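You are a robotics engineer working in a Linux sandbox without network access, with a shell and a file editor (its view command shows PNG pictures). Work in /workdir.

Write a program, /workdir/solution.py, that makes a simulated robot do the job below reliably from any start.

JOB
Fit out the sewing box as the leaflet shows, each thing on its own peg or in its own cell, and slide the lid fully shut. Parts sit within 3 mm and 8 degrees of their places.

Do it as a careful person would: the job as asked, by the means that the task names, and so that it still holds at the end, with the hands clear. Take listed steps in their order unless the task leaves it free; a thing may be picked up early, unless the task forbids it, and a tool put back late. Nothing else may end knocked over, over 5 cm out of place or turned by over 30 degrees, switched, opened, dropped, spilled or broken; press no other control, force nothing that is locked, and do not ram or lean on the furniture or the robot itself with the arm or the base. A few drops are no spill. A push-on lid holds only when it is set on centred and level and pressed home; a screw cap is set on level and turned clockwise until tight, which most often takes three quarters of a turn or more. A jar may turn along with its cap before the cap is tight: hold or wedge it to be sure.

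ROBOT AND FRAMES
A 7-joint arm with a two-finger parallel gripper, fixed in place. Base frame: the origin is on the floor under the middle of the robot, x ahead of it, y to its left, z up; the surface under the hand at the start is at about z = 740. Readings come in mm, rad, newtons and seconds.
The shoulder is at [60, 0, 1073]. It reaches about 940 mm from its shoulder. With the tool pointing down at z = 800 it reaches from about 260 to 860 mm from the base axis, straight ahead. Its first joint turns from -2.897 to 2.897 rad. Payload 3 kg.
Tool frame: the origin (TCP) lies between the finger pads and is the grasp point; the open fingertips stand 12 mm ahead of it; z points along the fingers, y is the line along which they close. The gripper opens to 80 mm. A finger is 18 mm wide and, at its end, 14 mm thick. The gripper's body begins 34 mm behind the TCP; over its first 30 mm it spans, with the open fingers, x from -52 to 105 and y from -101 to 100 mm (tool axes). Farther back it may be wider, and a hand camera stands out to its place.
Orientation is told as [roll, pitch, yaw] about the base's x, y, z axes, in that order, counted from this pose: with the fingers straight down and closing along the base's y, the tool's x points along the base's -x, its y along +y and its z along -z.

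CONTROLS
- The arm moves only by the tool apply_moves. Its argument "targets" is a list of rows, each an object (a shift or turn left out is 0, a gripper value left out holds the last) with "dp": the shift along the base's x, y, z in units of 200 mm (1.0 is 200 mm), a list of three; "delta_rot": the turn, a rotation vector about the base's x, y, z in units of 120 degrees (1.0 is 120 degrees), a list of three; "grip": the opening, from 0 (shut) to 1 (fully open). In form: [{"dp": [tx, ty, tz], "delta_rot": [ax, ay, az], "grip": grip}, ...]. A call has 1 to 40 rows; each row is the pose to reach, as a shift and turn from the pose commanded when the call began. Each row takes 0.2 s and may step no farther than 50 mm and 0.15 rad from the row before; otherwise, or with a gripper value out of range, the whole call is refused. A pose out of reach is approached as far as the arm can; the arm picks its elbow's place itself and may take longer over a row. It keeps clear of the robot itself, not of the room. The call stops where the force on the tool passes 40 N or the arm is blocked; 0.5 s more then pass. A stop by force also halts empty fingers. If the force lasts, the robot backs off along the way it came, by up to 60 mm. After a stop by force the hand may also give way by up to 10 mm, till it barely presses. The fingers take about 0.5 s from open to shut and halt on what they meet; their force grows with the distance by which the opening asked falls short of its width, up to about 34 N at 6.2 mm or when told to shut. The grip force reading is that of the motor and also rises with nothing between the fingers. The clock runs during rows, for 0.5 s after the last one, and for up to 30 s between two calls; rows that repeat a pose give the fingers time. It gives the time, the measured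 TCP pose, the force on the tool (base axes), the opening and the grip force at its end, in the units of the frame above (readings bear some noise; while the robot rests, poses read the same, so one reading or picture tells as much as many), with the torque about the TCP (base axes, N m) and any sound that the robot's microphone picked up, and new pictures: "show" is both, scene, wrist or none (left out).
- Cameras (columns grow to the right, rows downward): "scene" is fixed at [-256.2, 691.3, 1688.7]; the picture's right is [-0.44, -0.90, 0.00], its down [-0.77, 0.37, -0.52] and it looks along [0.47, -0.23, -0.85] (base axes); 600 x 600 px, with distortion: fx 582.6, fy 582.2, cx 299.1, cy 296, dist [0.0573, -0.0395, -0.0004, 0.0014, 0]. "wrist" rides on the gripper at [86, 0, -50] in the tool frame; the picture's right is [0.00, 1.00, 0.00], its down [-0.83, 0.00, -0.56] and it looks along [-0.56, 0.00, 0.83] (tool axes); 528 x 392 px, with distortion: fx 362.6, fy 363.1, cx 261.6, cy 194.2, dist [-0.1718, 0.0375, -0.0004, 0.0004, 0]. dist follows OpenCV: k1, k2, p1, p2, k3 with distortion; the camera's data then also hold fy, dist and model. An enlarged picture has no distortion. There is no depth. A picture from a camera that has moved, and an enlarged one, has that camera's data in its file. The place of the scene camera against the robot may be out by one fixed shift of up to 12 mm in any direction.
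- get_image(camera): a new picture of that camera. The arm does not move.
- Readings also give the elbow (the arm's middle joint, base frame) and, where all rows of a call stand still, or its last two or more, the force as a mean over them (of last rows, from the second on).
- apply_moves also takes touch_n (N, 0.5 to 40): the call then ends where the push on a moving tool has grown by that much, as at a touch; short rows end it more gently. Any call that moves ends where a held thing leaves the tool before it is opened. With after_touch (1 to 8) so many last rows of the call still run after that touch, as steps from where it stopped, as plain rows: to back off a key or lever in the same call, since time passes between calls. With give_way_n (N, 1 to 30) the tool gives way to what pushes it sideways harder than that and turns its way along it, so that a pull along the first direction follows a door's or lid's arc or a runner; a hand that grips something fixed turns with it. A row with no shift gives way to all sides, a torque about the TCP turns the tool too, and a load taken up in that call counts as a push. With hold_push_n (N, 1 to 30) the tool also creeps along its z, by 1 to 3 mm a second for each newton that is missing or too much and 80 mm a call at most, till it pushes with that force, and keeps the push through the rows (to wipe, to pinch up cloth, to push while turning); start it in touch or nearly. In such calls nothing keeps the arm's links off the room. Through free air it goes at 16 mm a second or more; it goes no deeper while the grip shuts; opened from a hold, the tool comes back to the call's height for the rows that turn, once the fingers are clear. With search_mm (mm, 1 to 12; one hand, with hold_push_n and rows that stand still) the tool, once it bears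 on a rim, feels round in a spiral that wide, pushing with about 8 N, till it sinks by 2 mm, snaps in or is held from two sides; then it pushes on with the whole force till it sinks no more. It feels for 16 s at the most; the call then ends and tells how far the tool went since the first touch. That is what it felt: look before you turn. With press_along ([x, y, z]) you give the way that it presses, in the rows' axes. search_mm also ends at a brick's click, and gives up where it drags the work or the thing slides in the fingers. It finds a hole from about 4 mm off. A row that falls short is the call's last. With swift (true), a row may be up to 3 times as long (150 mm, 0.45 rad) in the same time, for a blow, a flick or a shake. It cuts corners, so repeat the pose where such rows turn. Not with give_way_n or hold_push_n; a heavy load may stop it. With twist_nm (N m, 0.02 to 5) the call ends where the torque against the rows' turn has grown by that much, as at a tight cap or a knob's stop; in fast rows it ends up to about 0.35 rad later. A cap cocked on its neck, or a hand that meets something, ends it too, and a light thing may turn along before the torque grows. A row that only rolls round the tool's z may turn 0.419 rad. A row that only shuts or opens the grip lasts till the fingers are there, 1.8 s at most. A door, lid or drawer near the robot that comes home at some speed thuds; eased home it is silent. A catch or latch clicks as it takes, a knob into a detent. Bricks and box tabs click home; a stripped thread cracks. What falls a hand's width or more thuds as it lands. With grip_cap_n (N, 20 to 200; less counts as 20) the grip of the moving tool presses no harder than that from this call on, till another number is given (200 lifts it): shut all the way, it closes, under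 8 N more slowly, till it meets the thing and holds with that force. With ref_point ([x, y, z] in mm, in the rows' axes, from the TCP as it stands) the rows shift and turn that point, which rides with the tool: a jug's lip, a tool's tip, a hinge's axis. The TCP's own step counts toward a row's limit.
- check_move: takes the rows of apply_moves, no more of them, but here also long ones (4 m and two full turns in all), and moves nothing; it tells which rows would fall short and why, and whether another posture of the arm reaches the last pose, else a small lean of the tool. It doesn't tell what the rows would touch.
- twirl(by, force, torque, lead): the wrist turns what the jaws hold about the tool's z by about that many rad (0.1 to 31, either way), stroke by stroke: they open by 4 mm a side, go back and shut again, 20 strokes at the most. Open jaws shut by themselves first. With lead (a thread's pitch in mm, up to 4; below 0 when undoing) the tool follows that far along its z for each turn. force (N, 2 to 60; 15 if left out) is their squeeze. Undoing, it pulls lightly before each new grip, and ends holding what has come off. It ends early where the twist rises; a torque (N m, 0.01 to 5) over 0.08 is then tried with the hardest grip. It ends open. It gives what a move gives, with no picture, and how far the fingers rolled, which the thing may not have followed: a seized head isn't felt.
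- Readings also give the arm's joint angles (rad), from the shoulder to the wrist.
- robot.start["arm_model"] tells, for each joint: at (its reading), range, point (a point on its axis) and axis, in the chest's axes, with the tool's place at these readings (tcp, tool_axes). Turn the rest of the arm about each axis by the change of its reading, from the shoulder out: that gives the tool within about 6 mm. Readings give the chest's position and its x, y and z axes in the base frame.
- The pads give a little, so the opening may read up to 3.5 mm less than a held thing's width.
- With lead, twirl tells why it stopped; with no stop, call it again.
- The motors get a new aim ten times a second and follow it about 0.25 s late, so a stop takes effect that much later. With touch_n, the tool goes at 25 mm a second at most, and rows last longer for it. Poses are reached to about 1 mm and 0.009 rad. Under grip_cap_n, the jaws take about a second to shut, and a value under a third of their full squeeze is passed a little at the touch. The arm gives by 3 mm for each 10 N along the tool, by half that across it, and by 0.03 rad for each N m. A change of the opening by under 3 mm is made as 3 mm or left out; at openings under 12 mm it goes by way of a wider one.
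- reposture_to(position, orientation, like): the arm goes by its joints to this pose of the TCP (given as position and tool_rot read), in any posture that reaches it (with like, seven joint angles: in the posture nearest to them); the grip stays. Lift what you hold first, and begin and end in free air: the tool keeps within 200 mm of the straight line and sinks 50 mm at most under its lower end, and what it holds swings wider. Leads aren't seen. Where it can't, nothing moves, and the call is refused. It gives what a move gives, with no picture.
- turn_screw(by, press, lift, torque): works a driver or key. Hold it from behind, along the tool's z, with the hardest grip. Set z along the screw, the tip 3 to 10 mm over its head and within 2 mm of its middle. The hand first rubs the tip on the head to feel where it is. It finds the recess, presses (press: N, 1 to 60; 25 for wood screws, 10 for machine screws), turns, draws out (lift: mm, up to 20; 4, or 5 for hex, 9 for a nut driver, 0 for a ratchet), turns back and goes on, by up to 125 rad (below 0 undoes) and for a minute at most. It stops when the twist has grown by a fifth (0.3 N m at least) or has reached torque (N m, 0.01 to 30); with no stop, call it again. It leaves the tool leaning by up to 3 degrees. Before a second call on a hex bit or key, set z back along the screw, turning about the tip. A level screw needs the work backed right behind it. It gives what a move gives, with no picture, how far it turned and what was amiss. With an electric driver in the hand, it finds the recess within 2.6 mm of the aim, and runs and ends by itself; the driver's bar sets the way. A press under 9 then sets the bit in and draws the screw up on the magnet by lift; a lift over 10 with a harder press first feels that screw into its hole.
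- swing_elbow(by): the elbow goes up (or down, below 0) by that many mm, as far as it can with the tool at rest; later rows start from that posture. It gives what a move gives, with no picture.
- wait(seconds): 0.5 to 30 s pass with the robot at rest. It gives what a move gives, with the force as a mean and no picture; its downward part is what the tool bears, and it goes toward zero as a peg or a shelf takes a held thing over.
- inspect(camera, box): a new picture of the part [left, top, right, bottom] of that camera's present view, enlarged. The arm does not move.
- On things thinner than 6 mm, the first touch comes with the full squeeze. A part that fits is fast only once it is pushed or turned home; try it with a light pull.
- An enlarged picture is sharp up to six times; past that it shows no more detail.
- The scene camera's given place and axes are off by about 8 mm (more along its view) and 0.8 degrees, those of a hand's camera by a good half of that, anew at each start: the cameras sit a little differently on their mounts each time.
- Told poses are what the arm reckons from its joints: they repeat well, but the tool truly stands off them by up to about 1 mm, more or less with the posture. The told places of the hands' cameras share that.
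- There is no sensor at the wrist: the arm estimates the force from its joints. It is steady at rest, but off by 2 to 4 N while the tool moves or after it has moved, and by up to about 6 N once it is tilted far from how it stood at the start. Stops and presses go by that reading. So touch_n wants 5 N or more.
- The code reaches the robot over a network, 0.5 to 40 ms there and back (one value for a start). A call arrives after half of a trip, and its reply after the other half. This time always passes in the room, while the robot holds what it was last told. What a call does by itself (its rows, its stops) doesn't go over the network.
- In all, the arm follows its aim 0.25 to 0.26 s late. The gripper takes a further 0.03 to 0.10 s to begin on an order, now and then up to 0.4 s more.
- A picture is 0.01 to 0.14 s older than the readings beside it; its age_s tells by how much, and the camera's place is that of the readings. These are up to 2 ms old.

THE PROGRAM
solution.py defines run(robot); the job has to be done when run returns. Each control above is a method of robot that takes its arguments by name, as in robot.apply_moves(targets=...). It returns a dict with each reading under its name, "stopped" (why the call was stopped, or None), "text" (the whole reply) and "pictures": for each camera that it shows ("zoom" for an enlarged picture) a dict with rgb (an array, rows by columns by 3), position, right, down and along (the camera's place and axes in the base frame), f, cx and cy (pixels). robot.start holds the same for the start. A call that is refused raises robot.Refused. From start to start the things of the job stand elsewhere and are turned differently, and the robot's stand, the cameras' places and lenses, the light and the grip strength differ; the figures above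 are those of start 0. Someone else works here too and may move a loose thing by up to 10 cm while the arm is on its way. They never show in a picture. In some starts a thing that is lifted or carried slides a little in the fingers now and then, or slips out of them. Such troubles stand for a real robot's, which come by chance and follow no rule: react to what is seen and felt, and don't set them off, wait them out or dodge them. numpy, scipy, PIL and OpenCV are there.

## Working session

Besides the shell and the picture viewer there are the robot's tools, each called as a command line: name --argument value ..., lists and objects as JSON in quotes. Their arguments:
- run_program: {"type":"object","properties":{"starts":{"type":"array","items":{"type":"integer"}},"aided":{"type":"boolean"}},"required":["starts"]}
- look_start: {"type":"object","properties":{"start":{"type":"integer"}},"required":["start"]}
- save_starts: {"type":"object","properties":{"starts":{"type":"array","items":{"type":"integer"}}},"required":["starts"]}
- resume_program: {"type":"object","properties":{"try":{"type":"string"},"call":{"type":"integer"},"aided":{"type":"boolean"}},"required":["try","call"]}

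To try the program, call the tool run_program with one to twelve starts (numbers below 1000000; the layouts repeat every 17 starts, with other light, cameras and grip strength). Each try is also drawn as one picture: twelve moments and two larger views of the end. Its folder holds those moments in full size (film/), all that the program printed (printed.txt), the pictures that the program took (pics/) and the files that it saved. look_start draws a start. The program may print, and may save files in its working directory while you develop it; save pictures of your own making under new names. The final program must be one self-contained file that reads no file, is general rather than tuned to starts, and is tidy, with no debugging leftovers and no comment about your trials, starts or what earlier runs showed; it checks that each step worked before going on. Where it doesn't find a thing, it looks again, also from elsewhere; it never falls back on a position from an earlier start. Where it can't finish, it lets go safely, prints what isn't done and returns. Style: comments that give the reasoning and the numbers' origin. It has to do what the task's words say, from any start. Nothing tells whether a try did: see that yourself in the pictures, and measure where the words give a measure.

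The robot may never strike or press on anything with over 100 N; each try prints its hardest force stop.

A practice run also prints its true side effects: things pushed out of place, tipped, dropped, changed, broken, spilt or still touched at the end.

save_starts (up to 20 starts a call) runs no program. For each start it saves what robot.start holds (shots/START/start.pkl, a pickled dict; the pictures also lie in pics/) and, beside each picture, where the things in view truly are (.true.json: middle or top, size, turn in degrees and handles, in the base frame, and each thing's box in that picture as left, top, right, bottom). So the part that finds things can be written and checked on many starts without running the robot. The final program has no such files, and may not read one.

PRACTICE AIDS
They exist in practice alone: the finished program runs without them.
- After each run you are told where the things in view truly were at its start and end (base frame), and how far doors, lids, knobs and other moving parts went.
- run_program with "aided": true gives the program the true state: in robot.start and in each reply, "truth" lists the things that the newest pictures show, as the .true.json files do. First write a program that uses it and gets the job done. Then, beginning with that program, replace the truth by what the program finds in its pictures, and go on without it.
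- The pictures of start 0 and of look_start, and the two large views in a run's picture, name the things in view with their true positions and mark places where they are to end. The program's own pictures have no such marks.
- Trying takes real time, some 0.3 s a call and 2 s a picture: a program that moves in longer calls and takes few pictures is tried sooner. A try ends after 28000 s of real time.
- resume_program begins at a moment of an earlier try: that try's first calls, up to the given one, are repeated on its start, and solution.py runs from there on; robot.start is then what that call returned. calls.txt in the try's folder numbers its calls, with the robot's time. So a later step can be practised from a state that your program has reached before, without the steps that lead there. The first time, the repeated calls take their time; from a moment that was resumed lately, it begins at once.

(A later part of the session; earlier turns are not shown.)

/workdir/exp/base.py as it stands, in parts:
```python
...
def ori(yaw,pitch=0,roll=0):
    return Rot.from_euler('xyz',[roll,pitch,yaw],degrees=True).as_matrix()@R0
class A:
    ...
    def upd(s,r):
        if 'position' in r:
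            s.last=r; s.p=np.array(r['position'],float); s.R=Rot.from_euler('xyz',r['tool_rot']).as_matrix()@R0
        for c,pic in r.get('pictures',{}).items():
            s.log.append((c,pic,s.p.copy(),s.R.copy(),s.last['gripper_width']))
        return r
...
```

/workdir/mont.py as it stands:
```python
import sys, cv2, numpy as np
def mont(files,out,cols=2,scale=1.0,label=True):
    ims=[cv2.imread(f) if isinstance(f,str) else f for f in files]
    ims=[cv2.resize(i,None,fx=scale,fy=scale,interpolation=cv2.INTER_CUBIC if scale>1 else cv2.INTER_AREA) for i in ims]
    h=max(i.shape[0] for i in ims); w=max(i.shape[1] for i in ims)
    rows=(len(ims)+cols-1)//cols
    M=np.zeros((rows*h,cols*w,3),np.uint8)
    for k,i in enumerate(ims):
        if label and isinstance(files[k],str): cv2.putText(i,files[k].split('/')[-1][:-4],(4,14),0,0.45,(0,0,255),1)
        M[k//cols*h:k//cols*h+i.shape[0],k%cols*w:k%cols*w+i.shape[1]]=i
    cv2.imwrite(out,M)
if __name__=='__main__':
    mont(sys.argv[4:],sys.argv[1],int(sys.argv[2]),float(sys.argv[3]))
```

```bash
cd /workdir; cat runs/005_start0/printed.txt | tr -s ' '
```

```text
(array([-0.59, 0.11, -0.3 ]), array([1.4, 1.4, 1.6]))
[0. 0. 0. 0. 0. 0.] err [ 0.3 -0.3 0.2 -0. 0. -2. ] [ 0.895 0.257 0.258 2.231 -0.103 0.663 0.44 ] 2.9
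[0. 0. 0. 0. 0. 0.] err [ 0.3 -0.2 0.2 -0. 0. -2. ] [ 0.895 0.257 0.258 2.231 -0.103 0.663 0.44 ] 3.6
[0. 0. 0. 0. 0. 0.] err [ 0.3 -0.3 0.2 -0. 0. -2. ] [ 0.895 0.257 0.258 2.231 -0.103 0.663 0.44 ] 4.3
[0.2 0. 0. 0. 0. 0. ] err [ 0.1 -0.3 0.2 -0. 0. -2. ] [ 0.895 0.257 0.258 2.231 -0.103 0.663 0.44 ] 5.0
[0.4 0. 0. 0. 0. 0. ] err [-0.1 -0.2 0.2 -0. 0. -2. ] [ 0.895 0.257 0.258 2.231 -0.103 0.663 0.44 ] 5.7
[0.6 0. 0. 0. 0. 0. ] err [-0.3 -0.3 0.2 -0. 0. -2. ] [ 0.895 0.257 0.258 2.231 -0.103 0.663 0.44 ] 6.4
[0.8 0. 0. 0. 0. 0. ] err [ 0.6 -0.8 0.2 -0. 0. -2. ] [ 0.894 0.257 0.257 2.231 -0.103 0.663 0.438] 7.1
[1. 0. 0. 0. 0. 0.] err [ 0.4 -0.8 0.2 -0. 0. -2. ] [ 0.894 0.257 0.257 2.231 -0.103 0.663 0.438] 7.8
[1.2 0. 0. 0. 0. 0. ] err [ 0.4 0. 0. -0. 0. -2. ] [ 0.894 0.258 0.257 2.229 -0.103 0.665 0.438] 8.6
[1.4 0. 0. 0. 0. 0. ] err [ 0.2 0. 0.1 -0. 0. -2. ] [ 0.894 0.258 0.257 2.229 -0.103 0.665 0.438] 9.2
[1.6 0. 0. 0. 0. 0. ] err [ 0. 0. 0.1 -0. 0. -2. ] [ 0.894 0.258 0.257 2.229 -0.103 0.665 0.438] 10.0
[1.4 0. 0. 0. 0. 0. ] err [ 0.2 0. 0.1 -0. 0. -2. ] [ 0.894 0.258 0.257 2.229 -0.103 0.665 0.438] 10.7
[1.2 0. 0. 0. 0. 0. ] err [ 0.4 0. 0.1 -0. 0. -2. ] [ 0.894 0.258 0.257 2.229 -0.103 0.665 0.438] 11.4
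[1. 0. 0. 0. 0. 0.] err [ 0.6 0. 0.1 -0. 0. -2. ] [ 0.894 0.258 0.257 2.229 -0.103 0.665 0.438] 12.1
[0.8 0. 0. 0. 0. 0. ] err [ 0.8 0. 0.1 -0. 0. -2. ] [ 0.894 0.258 0.257 2.229 -0.103 0.665 0.438] 12.8
[0.6 0. 0. 0. 0. 0. ] err [ 1. 0. 0.1 -0. 0. -2. ] [ 0.894 0.258 0.257 2.229 -0.103 0.665 0.438] 13.5
[0.4 0. 0. 0. 0. 0. ] err [ 1.2 0. 0.1 -0. 0. -2. ] [ 0.894 0.258 0.257 2.229 -0.103 0.665 0.438] 14.2
[0.2 0. 0. 0. 0. 0. ] err [ 0.6 0.3 0.4 -0. 0. -2. ] [ 0.895 0.258 0.258 2.229 -0.103 0.665 0.442] 14.9
[0. 0. 0. 0. 0. 0.] err [ 0.8 0.3 0.3 -0. 0. -2. ] [ 0.895 0.258 0.258 2.229 -0.103 0.665 0.442] 15.6
[0. 0. 0. 0. 2. 0.] err [ 0.8 0.3 0.4 -0. -2. -2. ] [ 0.895 0.258 0.258 2.229 -0.103 0.665 0.442] 16.3
[0. 0. 0. 0. 4. 0.] err [ 0.9 0.3 0.4 -0. -4. -2. ] [ 0.895 0.258 0.258 2.229 -0.103 0.665 0.442] 17.0
[0. 0. 0. 0. 6. 0.] err [ 0.9 0.3 0.4 -0. -6. -2. ] [ 0.895 0.258 0.258 2.229 -0.103 0.665 0.442] 17.7
[0. 0. 0. 0. 8. 0.] err [ 0.8 0.3 0.4 -0. -8. -2. ] [ 0.895 0.258 0.258 2.229 -0.103 0.665 0.442] 18.4
[ 0. 0. 0. 0. 10. 0.] err [ 0.5 -0.8 0.4 -3.5 0.6 -2. ] [ 0.89 0.258 0.262 2.225 -0.089 0.675 0.428] 19.2
[ 0. 0. 0. 0. 12. 0.] err [ 0.6 -0.7 0.3 -3.5 -1.4 -2. ] [ 0.89 0.258 0.262 2.225 -0.089 0.675 0.428] 19.9
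[ 0. 0. 0. 0. 10. 0.] err [ 0.6 -0.7 0.4 -3.5 0.6 -2. ] [ 0.89 0.258 0.262 2.225 -0.089 0.675 0.428] 20.6
[0. 0. 0. 0. 8. 0.] err [ 0.5 -0.7 0.4 -3.5 2.6 -2. ] [ 0.89 0.258 0.262 2.225 -0.089 0.675 0.428] 21.3
[0. 0. 0. 0. 6. 0.] err [ 0.6 -0.7 0.4 -3.5 4.6 -2. ] [ 0.89 0.258 0.262 2.225 -0.089 0.675 0.428] 22.0
[0. 0. 0. 0. 4. 0.] err [ 0.8 -0.8 0.3 -1.4 -1.2 -2. ] [ 0.892 0.257 0.26 2.229 -0.099 0.667 0.436] 22.7
[0. 0. 0. 0. 2. 0.] err [ 0.8 -0.8 0.2 -1.4 0.8 -2. ] [ 0.892 0.258 0.26 2.229 -0.099 0.667 0.436] 23.4
[0. 0. 0. 0. 0. 0.] err [ 0.8 -0.8 0.2 -1.4 2.8 -2. ] [ 0.894 0.257 0.26 2.229 -0.099 0.667 0.436] 24.1
[0. 0. 0. 0. 0. 2.] err [ 0.8 -0.8 0.2 -1.4 2.8 -4. ] [ 0.892 0.257 0.26 2.229 -0.099 0.667 0.436] 24.8
[0. 0. 0. 0. 0. 4.] err [ 0.8 -0.8 0.2 -1.4 2.8 -6. ] [ 0.894 0.257 0.26 2.229 -0.099 0.667 0.436] 25.5
[0. 0. 0. 0. 0. 6.] err [ 0.2 -0.6 0.2 -4.9 -2.1 -2. ] [ 0.897 0.258 0.258 2.229 -0.108 0.668 0.442] 26.2
[0. 0. 0. 0. 0. 8.] err [ 0.4 -0.7 0.2 -4.2 -1.4 -4. ] [ 0.895 0.257 0.258 2.229 -0.108 0.668 0.44 ] 26.9
[ 0. 0. -3. 0. 0. 8.] err [ 0.2 -0.4 0.8 -4.2 -1.4 -4. ] [ 0.897 0.262 0.257 2.229 -0.11 0.663 0.442] 27.6
[ 0. 0. -6. 0. 0. 8.] err [ 0.4 -0.4 0.3 -4.2 -1.4 -4. ] [ 0.897 0.271 0.257 2.231 -0.113 0.654 0.443] 28.3
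[ 0. 0. -9. 0. 0. 8.] err [ 0.5 -0.2 0.1 -4.2 -1.4 -4. ] [ 0.899 0.276 0.255 2.231 -0.117 0.649 0.447] 29.1
[ 0. 0. -12. 0. 0. 8.] err [ 0.2 -0.4 0.5 -4.2 -1.4 -4. ] [ 0.899 0.281 0.253 2.231 -0.119 0.644 0.449] 29.8
[ 0. 0. -15. 0. 0. 8.] err [ 0.1 -0.1 0.6 -4.2 -1.4 -4. ] [ 0.899 0.288 0.253 2.231 -0.122 0.637 0.45 ] 30.5
[ 0. 0. -18. 0. 0. 8.] err [ 0.3 -0.1 0.8 -4.2 -1.4 -4. ] [ 0.901 0.295 0.251 2.232 -0.126 0.63 0.452] 31.2
[ 0. 0. -21. 0. 0. 8.] err [ 0.3 -0.3 0.6 -4.2 -1.4 -4. ] [ 0.901 0.3 0.25 2.232 -0.129 0.623 0.454] 31.9
[ 0. 0. -24. 0. 0. 8.] err [ 0.4 -0.2 0.6 -4.2 -1.4 -4. ] [ 0.902 0.307 0.248 2.232 -0.131 0.618 0.457] 32.6
[ 0. 0. -27. 0. 0. 8.] err [ 0.2 -0.2 0.6 -4.2 -1.4 -4. ] [ 0.904 0.314 0.248 2.232 -0.134 0.611 0.459] 33.3
[ 0. 0. -24. 0. 0. 8.] err [ 0.1 -0.2 0.1 -4.2 -1.4 -4. ] [ 0.902 0.309 0.248 2.232 -0.133 0.616 0.457] 34.8
[ 0. 0. -21. 0. 0. 8.] err [ 0.2 0.1 0.2 -4.2 -1.4 -4. ] [ 0.901 0.302 0.25 2.231 -0.129 0.623 0.456] 36.3
[ 0. 0. -18. 0. 0. 8.] err [ 0.2 -0.1 1. -4.2 -1.4 -4. ] [ 0.899 0.295 0.253 2.231 -0.126 0.63 0.454] 37.8
[ 0. 0. -21. 0. 0. 8.] err [ 0.2 0.1 0.1 -4.2 -1.4 -4. ] [ 0.901 0.302 0.251 2.231 -0.129 0.623 0.456] 38.5
[ 0. 0. -24. 0. 0. 8.] err [ 0.1 -0.2 0.2 -4.2 -1.4 -4. ] [ 0.902 0.309 0.25 2.231 -0.133 0.618 0.457] 39.2
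[ 0. 0. -27. 0. 0. 8.] err [ 0.3 -0.1 0.1 -4.2 -1.4 -4. ] [ 0.902 0.316 0.248 2.231 -0.136 0.611 0.461] 39.9
```

```bash
cd /workdir; cat > exp/e2.py <<'EOF'
def run(robot):
    a=A(robot)
    c=np.array([352,571,0.]); u=np.array([.7071,-.7071,0]); v=np.array([.7071,.7071,0])
    B=lambda x,y,z:c+u*x+v*y+[0,0,z]
    cp=a.p.copy(); cR=a.R.copy()
    M=np.array([[0,1,0],[-.827,0,-.5623],[-.5623,0,.827]]); M=Rot.from_matrix(M).as_matrix()
    def path(P,tag,**k):
        nonlocal cp,cR
        rows=[{'dp':list((p-cp)/200),'delta_rot':list(Rot.from_matrix(R@cR.T).as_rotvec()/np.radians(120))} for p,R in P]
        r=a.upd(robot.apply_moves(targets=rows,show='wrist',**k)); cp,cR=P[-1]
        w=r['pictures']['wrist']; Rc=np.array([w['right'],w['down'],w['along']]).T@M
        pc=w['position']-Rc@[86,0,-50]
        print(tag,'read',np.round(a.p-cp,1),np.round(Rot.from_matrix(a.R@cR.T).as_rotvec()*1000,1),'cam',np.round(pc-cp,1),np.round(Rot.from_matrix(Rc@cR.T).as_rotvec()*1000,1))
    def line(p,R,n):
        rv=Rot.from_matrix(R@cR.T).as_rotvec()
        return [(cp+(p-cp)*i/n,Rot.from_rotvec(rv*i/n).as_matrix()@cR) for i in range(1,n+1)]
    np.set_printoptions(suppress=True,linewidth=200)
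    rng=np.random.default_rng(0)
    q=B(0,-100,900); R=ori(45)
    path(line(q,R,12),'first')
    for i in range(6):
        p=q+rng.uniform(-30,30,3); Rr=ori(45+rng.uniform(-10,10),rng.uniform(-3,3),rng.uniform(-3,3))
        path(line(p,Rr,4),'big  ')
        path(line(p-[0,0,12],Rr,4),' down')
    for i in range(8):
        p=q+rng.uniform(-30,30,3); Rr=ori(45+rng.uniform(-10,10))
        path(line(p,Rr,4)+[(p,Rot.from_rotvec([0,0,0.03]).as_matrix()@Rr),(p,Rr)],'wig  ')
    for i in range(6):
        path(line(cp+[0.3,0,0],cR,1),'x.3  ')
    for i in range(6):
        P=line(cp+[0.3,0,0],cR,1); path([(P[0][0]+[0,0,4],cR)]+P,'x.3up')
EOF
cat exp/base.py exp/e2.py > solution.py
```

```text
(no output)
```

run_program --starts '[0]'

```text
start 0: the program ran to its end; ended at 43 s after 33 calls; force stops 0; side effects: none; picture: runs/006_start0/film.png
truly, at the start (base frame, mm): walnut sewing box middle [352.0, 571.0, 778.0], turned -45.0 degrees; long divider middle [45.0, 808.0, 757.0], turned -136.0 degrees; short divider middle [147.0, 719.0, 772.0], turned 45.0 degrees; short divider middle [183.0, 684.0, 772.0], turned 45.0 degrees; pink silk reel middle [584.0, 426.0, 766.0], turned -177.0 degrees; orange silk reel middle [483.0, 467.0, 766.0], turned 160.0 degrees; green silk reel middle [521.0, 532.0, 766.0], turned 132.0 degrees; purple silk reel middle [556.0, 488.0, 766.0], turned 133.0 degrees; brass thimble middle [694.0, 485.0, 750.0], turned -154.0 degrees; bobbin block middle [44.0, 526.0, 763.0], turned -111.0 degrees; cream bobbin middle [477.0, 342.0, 755.0], turned -30.0 degrees; cream bobbin middle [364.0, 229.0, 755.0], turned -158.0 degrees; cream bobbin middle [277.0, 282.0, 755.0], turned 14.0 degrees; cream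 bobbin middle [321.0, 257.0, 755.0], turned 167.0 degrees; red pincushion middle [-68.0, 618.0, 767.0], turned -21.0 degrees; round tape measure middle [465.0, 176.0, 758.0], turned 50.0 degrees
truly, at the end (base frame, mm): walnut sewing box middle [352.0, 571.0, 778.0], turned -45.0 degrees; long divider middle [45.0, 808.0, 757.0], turned -136.0 degrees; short divider middle [147.0, 719.0, 772.0], turned 45.0 degrees; short divider middle [183.0, 684.0, 772.0], turned 45.0 degrees; orange silk reel middle [483.0, 467.0, 766.0], turned 160.0 degrees; green silk reel middle [521.0, 532.0, 766.0], turned 132.0 degrees; purple silk reel middle [556.0, 488.0, 766.0], turned 133.0 degrees; brass thimble middle [694.0, 485.0, 750.0], turned -154.0 degrees; bobbin block middle [44.0, 526.0, 763.0], turned -111.0 degrees; cream bobbin middle [364.0, 229.0, 755.0], turned -158.0 degrees; cream bobbin middle [277.0, 282.0, 755.0], turned 14.0 degrees; cream bobbin middle [321.0, 257.0, 755.0], turned 167.0 degrees; red pincushion middle [-68.0, 618.0, 767.0], turned -21.0 degrees; clear sliding lid middle [225.0, 439.0, 760.0], turned -45.0 degrees; blue project board middle [290.0, 508.0, 744.0], turned -45.0 degrees; divider holder middle [147.0, 719.0, 758.0], turned -45.0 degrees
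 [0.5 0.2 0.1] [1.3 1.2 3.3] cam [1.  0.4 0.5] [3.1 0.7 3.5]
big   read [-0.3 -0.7 -0.2] [ 1.7 -1.2 -2.3] cam [ 0.6  0.1 -0.3] [ 1.7 -1.3 -0.9]
 down read [0.3 0.  0.2] [ 0.1  0.  -0.3] cam [0.8 0.5 0.2] [ 0.8 -1.6  0.5]
big   read [ 0.2 -0.3 -0.3] [ 1.2 -0.4  1.8] cam [ 0.9  0.3 -0.2] [ 1.7 -1.   1.8]
 down read [-0.1 -0.2  0.2] [-0.2 -0.2  4.8] cam [0.5 0.3 0.1] [-0.3 -1.3  4.5]
big   read [-0.2 -0.2  0.4] [-1.6 -3.6  1.8] cam [ 0.5 -0.   0.6] [-0.6 -4.7  2.5]
 down read [-0.5  0.  -0.1] [-1.6 -3.6  1.8] cam [0.2 0.5 0.1] [-0.2 -3.4  3.1]
big   read [-0.  -0.7  0.2] [-0.2 -4.5  2.8] cam [ 0.3 -0.5  0.4] [ 0.7 -4.9  2.9]
 down read [-0.7 -0.3  0.3] [-0.2 -4.5 -0.2] cam [ 0.4 -0.1  0.2] [ 0.8 -4.4  0.4]
big   read [-0.4 -0.3  0.5] [-1.9  1.4  3.3] cam [0.5 0.2 0.8] [-0.9  1.   2.7]
 down read [-0.4 -0.   0.2] [-1.9  1.4  3.3] cam [0.4 0.5 0.4] [-0.7  1.3  4.3]
wig   read [-0.4  0.   0.6] [-0.1 -2.8  2.2] cam [0.3 0.4 0.8] [ 0.5 -2.7  2.3]
wig   read [ 0.  -0.5  0. ] [ 1.3 -1.5  2.2] cam [0.6 0.  0.2] [ 1.3 -1.9  2.6]
wig   read [-0.3 -0.3 -0. ] [-3.5 -0.9 -1.4] cam [0.3 0.1 0. ] [-2.2 -1.2 -0.6]
wig   read [-0.4 -0.1  0.5] [ 1.  -4.4  2.6] cam [0.3 0.5 0.5] [ 2.5 -4.4  1.7]
wig   read [-0.3  0.3 -0.2] [ 2.8 -0.3 -0.3] cam [0.4 0.5 0.1] [ 2.7 -1.2  0.8]
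wig   read [-0.5  0.1  0.5] [-4.4 -0.7  1. ] cam [0.2 0.5 0.5] [-3.2 -2.   1.6]
wig   read [-0.3  0.2  0.6] [ 0.1 -2.8 -1.4] cam [0.4 0.7 0.7] [ 0.8 -3.6 -1.2]
wig   read [-0.  -0.6 -0.2] [-4.6 -2.9 -2.7] cam [ 0.7 -0.3 -0.1] [-3.7 -2.9 -3.1]
x.3   read [-0.3 -0.5 -0.1] [-4.6 -2.9 -2.7] cam [ 0.4 -0.3  0.1] [-3.3 -3.1 -2.4]
x.3   read [-0.6 -0.5 -0.1] [-4.6 -2.9 -2.7] cam [ 0.1 -0.3  0.1] [-3.3 -3.1 -2.4]
x.3   read [-0.5  0.4 -0.1] [-4.6 -2.9 -2.7] cam [ 0.1  0.7 -0.2] [-3.4 -3.  -2.4]
x.3   read [-0.  -0.  -0.1] [-4.6 -2.9 -2.7] cam [ 0.8  0.3 -0. ] [-3.3 -2.9 -2.3]
x.3   read [-0.4  0.1 -0.1] [-4.6 -2.9 -2.7] cam [0.3 0.3 0.1] [-3.2 -3.  -2.5]
x.3   read [-0.7  0.1 -0.1] [-4.6 -2.9 -2.7] cam [ 0.   0.3 -0. ] [-3.2 -2.9 -2.5]
x.3up read [-0.6 -0.1  0.4] [-4.6 -2.9 -2.7] cam [0.2 0.2 0.4] [-3.5 -2.7 -2.7]
x.3up read [-1.   0.2  0.4] [-4.6 -2.9 -2.7] cam [-0.1  0.4  0.4] [-3.4 -2.9 -2.6]
x.3up read [-0.4 -0.2 -0.4] [-4.6 -2.9 -2.7] cam [ 0.5  0.  -0.5] [-4.  -3.2 -2.3]
x.3up read [-0.5 -0.1  0.1] [-4.6 -2.9 -2.7] cam [0.  0.2 0.1] [-3.8 -2.9 -2.3]
x.3up read [-0.4 -0.2  0.3] [-4.6 -2.9 -2.7] cam [0.1 0.1 0.3] [-3.7 -3.1 -2.4]
x.3up read [-0.2 -0.5  0.2] [-4.6 -2.9 -2.7] cam [ 0.7 -0.1  0.4] [-3.7 -2.8 -2.7]
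```

```bash
cd /workdir; cat runs/006_start0/printed.txt | tr -s ' ' | head -14
```

```text
first read [-0.5 0.1 -0.2] [ 0. -2.8 0.6] cam [ 0.3 0.5 -0.2] [ 1.3 -2.6 1.2]
big read [-0.3 0.2 0.4] [3.5 1.5 1.2] cam [0.5 0.5 0.4] [3.7 1.1 2.2]
 down read [0.5 0.2 0.1] [1.3 1.2 3.3] cam [1. 0.4 0.5] [3.1 0.7 3.5]
big read [-0.3 -0.7 -0.2] [ 1.7 -1.2 -2.3] cam [ 0.6 0.1 -0.3] [ 1.7 -1.3 -0.9]
 down read [0.3 0. 0.2] [ 0.1 0. -0.3] cam [0.8 0.5 0.2] [ 0.8 -1.6 0.5]
big read [ 0.2 -0.3 -0.3] [ 1.2 -0.4 1.8] cam [ 0.9 0.3 -0.2] [ 1.7 -1. 1.8]
 down read [-0.1 -0.2 0.2] [-0.2 -0.2 4.8] cam [0.5 0.3 0.1] [-0.3 -1.3 4.5]
big read [-0.2 -0.2 0.4] [-1.6 -3.6 1.8] cam [ 0.5 -0. 0.6] [-0.6 -4.7 2.5]
 down read [-0.5 0. -0.1] [-1.6 -3.6 1.8] cam [0.2 0.5 0.1] [-0.2 -3.4 3.1]
big read [-0. -0.7 0.2] [-0.2 -4.5 2.8] cam [ 0.3 -0.5 0.4] [ 0.7 -4.9 2.9]
 down read [-0.7 -0.3 0.3] [-0.2 -4.5 -0.2] cam [ 0.4 -0.1 0.2] [ 0.8 -4.4 0.4]
big read [-0.4 -0.3 0.5] [-1.9 1.4 3.3] cam [0.5 0.2 0.8] [-0.9 1. 2.7]
 down read [-0.4 -0. 0.2] [-1.9 1.4 3.3] cam [0.4 0.5 0.4] [-0.7 1.3 4.3]
wig read [-0.4 0. 0.6] [-0.1 -2.8 2.2] cam [0.3 0.4 0.8] [ 0.5 -2.7 2.3]
```

```bash
cd /workdir; cat > exp/e2.py <<'EOF'
def run(robot):
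    a=A(robot)
    c=np.array([352,571,0.]); u=np.array([.7071,-.7071,0]); v=np.array([.7071,.7071,0])
    B=lambda x,y,z:c+u*x+v*y+[0,0,z]
    cp=a.p.copy(); cR=a.R.copy(); out=[]
    def path(P,tag,**k):
        nonlocal cp,cR
        rows=[{'dp':list((p-cp)/200),'delta_rot':list(Rot.from_matrix(R@cR.T).as_rotvec()/np.radians(120))} for p,R in P]
        r=a.upd(robot.apply_moves(targets=rows,**k)); cp,cR=P[-1]
        out.append((tag,cp,cR,a.p,a.R,r['joint angles'],r['ft_force'],r['elbow']))
    def line(p,R,n):
        rv=Rot.from_matrix(R@cR.T).as_rotvec()
        return [(cp+(p-cp)*i/n,Rot.from_rotvec(rv*i/n).as_matrix()@cR) for i in range(1,n+1)]
    q=B(0,-100,900); R=ori(45)
    path(line(q,R,12),'first')
    for k in range(3):
        for i in range(30): path(line(cp+0.2*np.eye(3)[k],cR,1),k)
        for i in range(10): path(line(cp-0.2*np.eye(3)[k],cR,1),k)
    for k in range(3):
        for i in range(22): path(line(cp,Rot.from_rotvec(0.0015*np.eye(3)[k]).as_matrix()@cR,1),3+k)
        for i in range(8): path(line(cp,Rot.from_rotvec(-0.0015*np.eye(3)[k]).as_matrix()@cR,1),3+k)
    pickle.dump(out,open('out.pkl','wb'))
EOF
cat exp/base.py exp/e2.py > solution.py; python3 -c "import matplotlib; print(matplotlib.__version__)"; pip list 2>/dev/null
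```

```text
Traceback (most recent call last):
  File "<string>", line 1, in <module>
    import matplotlib; print(matplotlib.__version__)
    ^^^^^^^^^^^^^^^^^
ModuleNotFoundError: No module named 'matplotlib'
```

run_program --starts '[0]'

```text
start 0: the program ran to its end; ended at 152 s after 211 calls; force stops 0; side effects: none; picture: runs/007_start0/film.png
truly, at the start (base frame, mm): walnut sewing box middle [352.0, 571.0, 778.0], turned -45.0 degrees; long divider middle [45.0, 808.0, 757.0], turned -136.0 degrees; short divider middle [147.0, 719.0, 772.0], turned 45.0 degrees; short divider middle [183.0, 684.0, 772.0], turned 45.0 degrees; pink silk reel middle [584.0, 426.0, 766.0], turned -177.0 degrees; orange silk reel middle [483.0, 467.0, 766.0], turned 160.0 degrees; green silk reel middle [521.0, 532.0, 766.0], turned 132.0 degrees; purple silk reel middle [556.0, 488.0, 766.0], turned 133.0 degrees; brass thimble middle [694.0, 485.0, 750.0], turned -154.0 degrees; bobbin block middle [44.0, 526.0, 763.0], turned -111.0 degrees; cream bobbin middle [477.0, 342.0, 755.0], turned -30.0 degrees; cream bobbin middle [364.0, 229.0, 755.0], turned -158.0 degrees; cream bobbin middle [277.0, 282.0, 755.0], turned 14.0 degrees; cream bobbin middle [321.0, 257.0, 755.0], turned 167.0 degrees; red pincushion middle [-68.0, 618.0, 767.0], turned -21.0 degrees; round tape measure middle [465.0, 176.0, 758.0], turned 50.0 degrees
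truly, at the end (base frame, mm): walnut sewing box middle [352.0, 571.0, 778.0], turned -45.0 degrees; long divider middle [45.0, 808.0, 757.0], turned -136.0 degrees; short divider middle [147.0, 719.0, 772.0], turned 45.0 degrees; short divider middle [183.0, 684.0, 772.0], turned 45.0 degrees; orange silk reel middle [483.0, 467.0, 766.0], turned 160.0 degrees; green silk reel middle [521.0, 532.0, 766.0], turned 132.0 degrees; purple silk reel middle [556.0, 488.0, 766.0], turned 133.0 degrees; brass thimble middle [694.0, 485.0, 750.0], turned -154.0 degrees; bobbin block middle [44.0, 526.0, 763.0], turned -111.0 degrees; cream bobbin middle [364.0, 229.0, 755.0], turned -158.0 degrees; cream bobbin middle [277.0, 282.0, 755.0], turned 14.0 degrees; cream bobbin middle [321.0, 257.0, 755.0], turned 167.0 degrees; red pincushion middle [-68.0, 618.0, 767.0], turned -21.0 degrees; clear sliding lid middle [225.0, 439.0, 760.0], turned -45.0 degrees; blue project board middle [290.0, 508.0, 744.0], turned -45.0 degrees; divider holder middle [147.0, 719.0, 758.0], turned -45.0 degrees
```

```bash
cd /workdir; python3 -c "
import pickle, numpy as np
from scipy.spatial.transform import Rotation as Rot
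np.set_printoptions(suppress=True,linewidth=200)
O=pickle.load(open('runs/007_start0/out.pkl','rb'))
pp=None
for tag,cp,cR,p,R,j,f,e in O:
    if pp is None or np.abs(p-pp).max()>0.25 or np.abs(R-pR).max()>0.0005:
        print(tag,np.round(cp,1),np.round(Rot.from_matrix(cR@O[0][2].T).as_rotvec()*1000,1),'->',p,np.round(Rot.from_matrix(R@O[0][2].T).as_rotvec()*1000,1), '' if pp is None else np.round(p-pp,1))
    pp,pR=p,R
" | tr -s ' '
```

```text
first [281.3 500.3 900. ] [0. 0. 0.] -> [280.8 500.4 899.8] [ 0. -2.8 0.6] 
0 [281.5 500.3 900. ] [0. 0. 0.] -> [281.2 500.1 900.2] [ 2.1 -2.1 0.6] [ 0.4 -0.3 0.4]
0 [282.3 500.3 900. ] [0. 0. 0.] -> [282.7 500.4 900.2] [ 1.4 -1.4 0.6] [1.5 0.4 0. ]
0 [282.5 500.3 900. ] [0. 0. 0.] -> [282.7 500.4 900.2] [ 2.1 -2.1 0.6] [0. 0. 0.]
0 [283.3 500.3 900. ] [0. 0. 0.] -> [283.7 499.9 900.1] [ 2.1 -2.1 0.6] [ 1. -0.5 -0.1]
0 [284.5 500.3 900. ] [0. 0. 0.] -> [284.1 500.3 900.2] [ 1.4 -1.4 0.6] [0.4 0.4 0.1]
0 [284.7 500.3 900. ] [0. 0. 0.] -> [284. 500.5 900.4] [ 2.1 -2.1 0.6] [-0.1 0.2 0.2]
0 [284.9 500.3 900. ] [0. 0. 0.] -> [285.1 500. 900.4] [ 2.1 -2.1 0.6] [ 1.1 -0.5 0. ]
0 [286.1 500.3 900. ] [0. 0. 0.] -> [286.3 500.3 900.2] [ 2.1 -2.1 0.6] [ 1.2 0.3 -0.2]
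0 [287.1 500.3 900. ] [0. 0. 0.] -> [287.3 499.8 900.3] [ 2.1 -2.1 0.6] [ 1. -0.6 0.1]
0 [286.7 500.3 900. ] [0. 0. 0.] -> [286.3 500.6 900.4] [ 2.1 -2.1 0.6] [-1. 0.8 0.1]
0 [285.7 500.3 900. ] [0. 0. 0.] -> [285.5 500.3 900.1] [ 2.1 -2.1 0.6] [-0.8 -0.3 -0.3]
1 [285.3 500.5 900. ] [0. 0. 0.] -> [284.7 500.5 900. ] [ 2.1 -2.1 0.6] [-1. 0.3 0. ]
1 [285.3 501.1 900. ] [0. 0. 0.] -> [285.3 501.4 900.2] [ 2.1 -2.1 0.6] [0.5 0.9 0.2]
1 [285.3 502.3 900. ] [0. 0. 0.] -> [285.8 502.1 900.2] [ 2.1 -2.1 0.6] [0.5 0.7 0. ]
1 [285.3 502.7 900. ] [0. 0. 0.] -> [284.8 502.9 900. ] [ 2.1 -2.1 0.6] [-1. 0.9 -0.2]
1 [285.3 503.3 900. ] [0. 0. 0.] -> [285.3 503.7 900. ] [ 2.1 -2.1 0.6] [0.5 0.9 0. ]
1 [285.3 504.5 900. ] [0. 0. 0.] -> [285.8 504.6 900. ] [ 2.1 -2.1 0.6] [0.5 1. 0. ]
1 [285.3 504.9 900. ] [0. 0. 0.] -> [284.7 504.9 900.2] [ 2.1 -2.1 0.6] [-1.1 0.4 0.2]
1 [285.3 505.5 900. ] [0. 0. 0.] -> [285.3 505.7 900.2] [ 2.1 -2.1 0.6] [0.6 0.8 0. ]
1 [285.3 505.1 900. ] [0. 0. 0.] -> [284.7 505. 900.4] [ 2.1 -2.1 0.6] [-0.6 -0.7 0.1]
2 [285.3 504.3 900.8] [0. 0. 0.] -> [285.9 504.4 901.3] [ 2.1 -2.1 0.6] [ 1.1 -0.7 1. ]
2 [285.3 504.3 901.8] [0. 0. 0.] -> [286. 504.5 902.3] [ 2.1 -2.1 0.6] [0.1 0.1 1.1]
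2 [285.3 504.3 902.8] [0. 0. 0.] -> [285.7 504.5 903.4] [ 2.1 -2.1 0.6] [-0.3 0.1 1.2]
2 [285.3 504.3 903.8] [0. 0. 0.] -> [285.8 504.5 904.1] [ 2.1 -2.1 0.6] [0.1 0.1 0.8]
2 [285.3 504.3 904.8] [0. 0. 0.] -> [285.9 504.5 904.5] [ 2.1 -2.1 0.6] [0. 0. 0.3]
2 [285.3 504.3 905. ] [0. 0. 0.] -> [286. 504.3 905.3] [ 2.1 -2.1 0.6] [ 0.1 -0.2 0.8]
2 [285.3 504.3 906. ] [0. 0. 0.] -> [285.9 504.6 906.2] [ 2.1 -2.1 0.6] [-0.1 0.3 0.9]
2 [285.3 504.3 905.4] [0. 0. 0.] -> [285.7 504.2 905.2] [ 2.1 -2.1 0.6] [-0.2 -0.3 -1. ]
2 [285.3 504.3 904.4] [0. 0. 0.] -> [286. 504.4 904.3] [ 2.1 -2.1 0.6] [ 0.3 0.2 -1. ]
3 [285.3 504.3 904. ] [10.5 -0. -0. ] -> [285.8 504.3 904.2] [8.5 1.4 1.6] [-0.2 -0.1 -0.2]
3 [285.3 504.3 904. ] [16.5 0. 0. ] -> [285.8 504.3 904.1] [17. -2.8 1.7] [ 0. -0.1 -0.1]
3 [285.3 504.3 904. ] [24. 0. -0.] -> [285.6 504.4 904.1] [24. 0. 1.7] [-0.2 0.1 0. ]
3 [285.3 504.3 904. ] [31.5 0. 0. ] -> [285.6 504.3 904.1] [33.2 -3.5 1.9] [ 0. -0.1 0.1]
3 [285.3 504.3 904. ] [27. 0. -0.] -> [285.6 504.3 903.9] [25.5 0. 1.8] [ 0. 0. -0.1]
4 [285.3 504.3 904. ] [21. 7.5 -0.1] -> [285.6 504.4 904. ] [17.7 5. 1.7] [0. 0. 0.]
4 [285.3 504.3 904. ] [21. 9. -0.1] -> [285.7 504.4 904. ] [22.6 12.7 1.7] [0.1 0. 0. ]
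4 [285.3 504.3 904. ] [21. 10.5 -0.1] -> [285.7 504.4 904. ] [21.2 11.3 1.7] [0. 0. 0.]
4 [285.3 504.3 904. ] [21. 18. -0.2] -> [285.9 504.3 904. ] [24.7 19.1 1.7] [ 0.2 -0.1 0. ]
4 [285.3 504.3 904. ] [21. 25.5 -0.3] -> [285.2 504.2 904. ] [21.9 27.6 1.5] [-0.6 -0.2 0. ]
4 [285.3 504.3 904. ] [21. 33. -0.3] -> [285.6 504.2 904.1] [26.1 36.1 1.4] [0.2 0. 0.1]
4 [285.3 504.3 904. ] [21. 28.5 -0.3] -> [285.4 504.2 904.1] [22.6 26.9 1.5] [-0.1 0. 0.1]
5 [285.3 504.3 904. ] [20.9 21.1 7.3] -> [285.7 504.1 904. ] [19.7 22.7 8.6] [ 0.3 -0.1 0. ]
5 [285.3 504.3 904. ] [20.9 21.1 13.3] -> [285.6 504.1 904. ] [19.6 22.8 17.6] [0. 0. 0.]
5 [285.3 504.3 904. ] [20.8 21.2 22.3] -> [285.6 504.1 904. ] [19.5 22.9 25.6] [0. 0. 0.]
5 [285.3 504.3 904. ] [20.7 21.3 29.8] -> [285.5 504.1 904. ] [19.4 23. 34.6] [0. 0. 0.]
5 [285.3 504.3 904. ] [20.7 21.3 26.8] -> [285.5 504. 904. ] [19.5 21.5 24.6] [-0.1 0. 0. ]
5 [285.3 504.3 904. ] [20.7 21.3 25.3] -> [285.5 504.1 904. ] [19.5 22.9 26.6] [0. 0.1 0. ]
```

```bash
cd /workdir; P=runs/004_start0/pics; ls $P | grep png | tr '\n' ' '; python3 -c "
import pickle,cv2
from mont import mont
L=pickle.load(open('runs/004_start0/log.pkl','rb'))
z=[p['rgb'][:,:,::-1].copy() for c,p,*_ in L if c=='zoom']
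print([round(p['f']) for c,p,*_ in L if c=='zoom'])
mont(z[:12],'v/a.png',4,1)
"
```

```text
000_scene.png 000_wrist.png 003_wrist.png 004_zoom.png 005_zoom.png 006_zoom.png 007_zoom.png 010_wrist.png 012_wrist.png 013_zoom.png 014_zoom.png 015_zoom.png 016_zoom.png 018_wrist.png 021_wrist.png 023_wrist.png 024_zoom.png 025_zoom.png 026_zoom.png 027_zoom.png 029_wrist.png 032_wrist.png 034_wrist.png 035_zoom.png 036_zoom.png 037_zoom.png 038_zoom.png 040_wrist.png 041_zoom.png 042_zoom.png 043_zoom.png 044_zoom.png [790, 786, 958, 955, 717, 990, 755, 1044, 1015, 727, 1022, 727, 904, 908, 899, 907, 989, 985, 887, 892]
```

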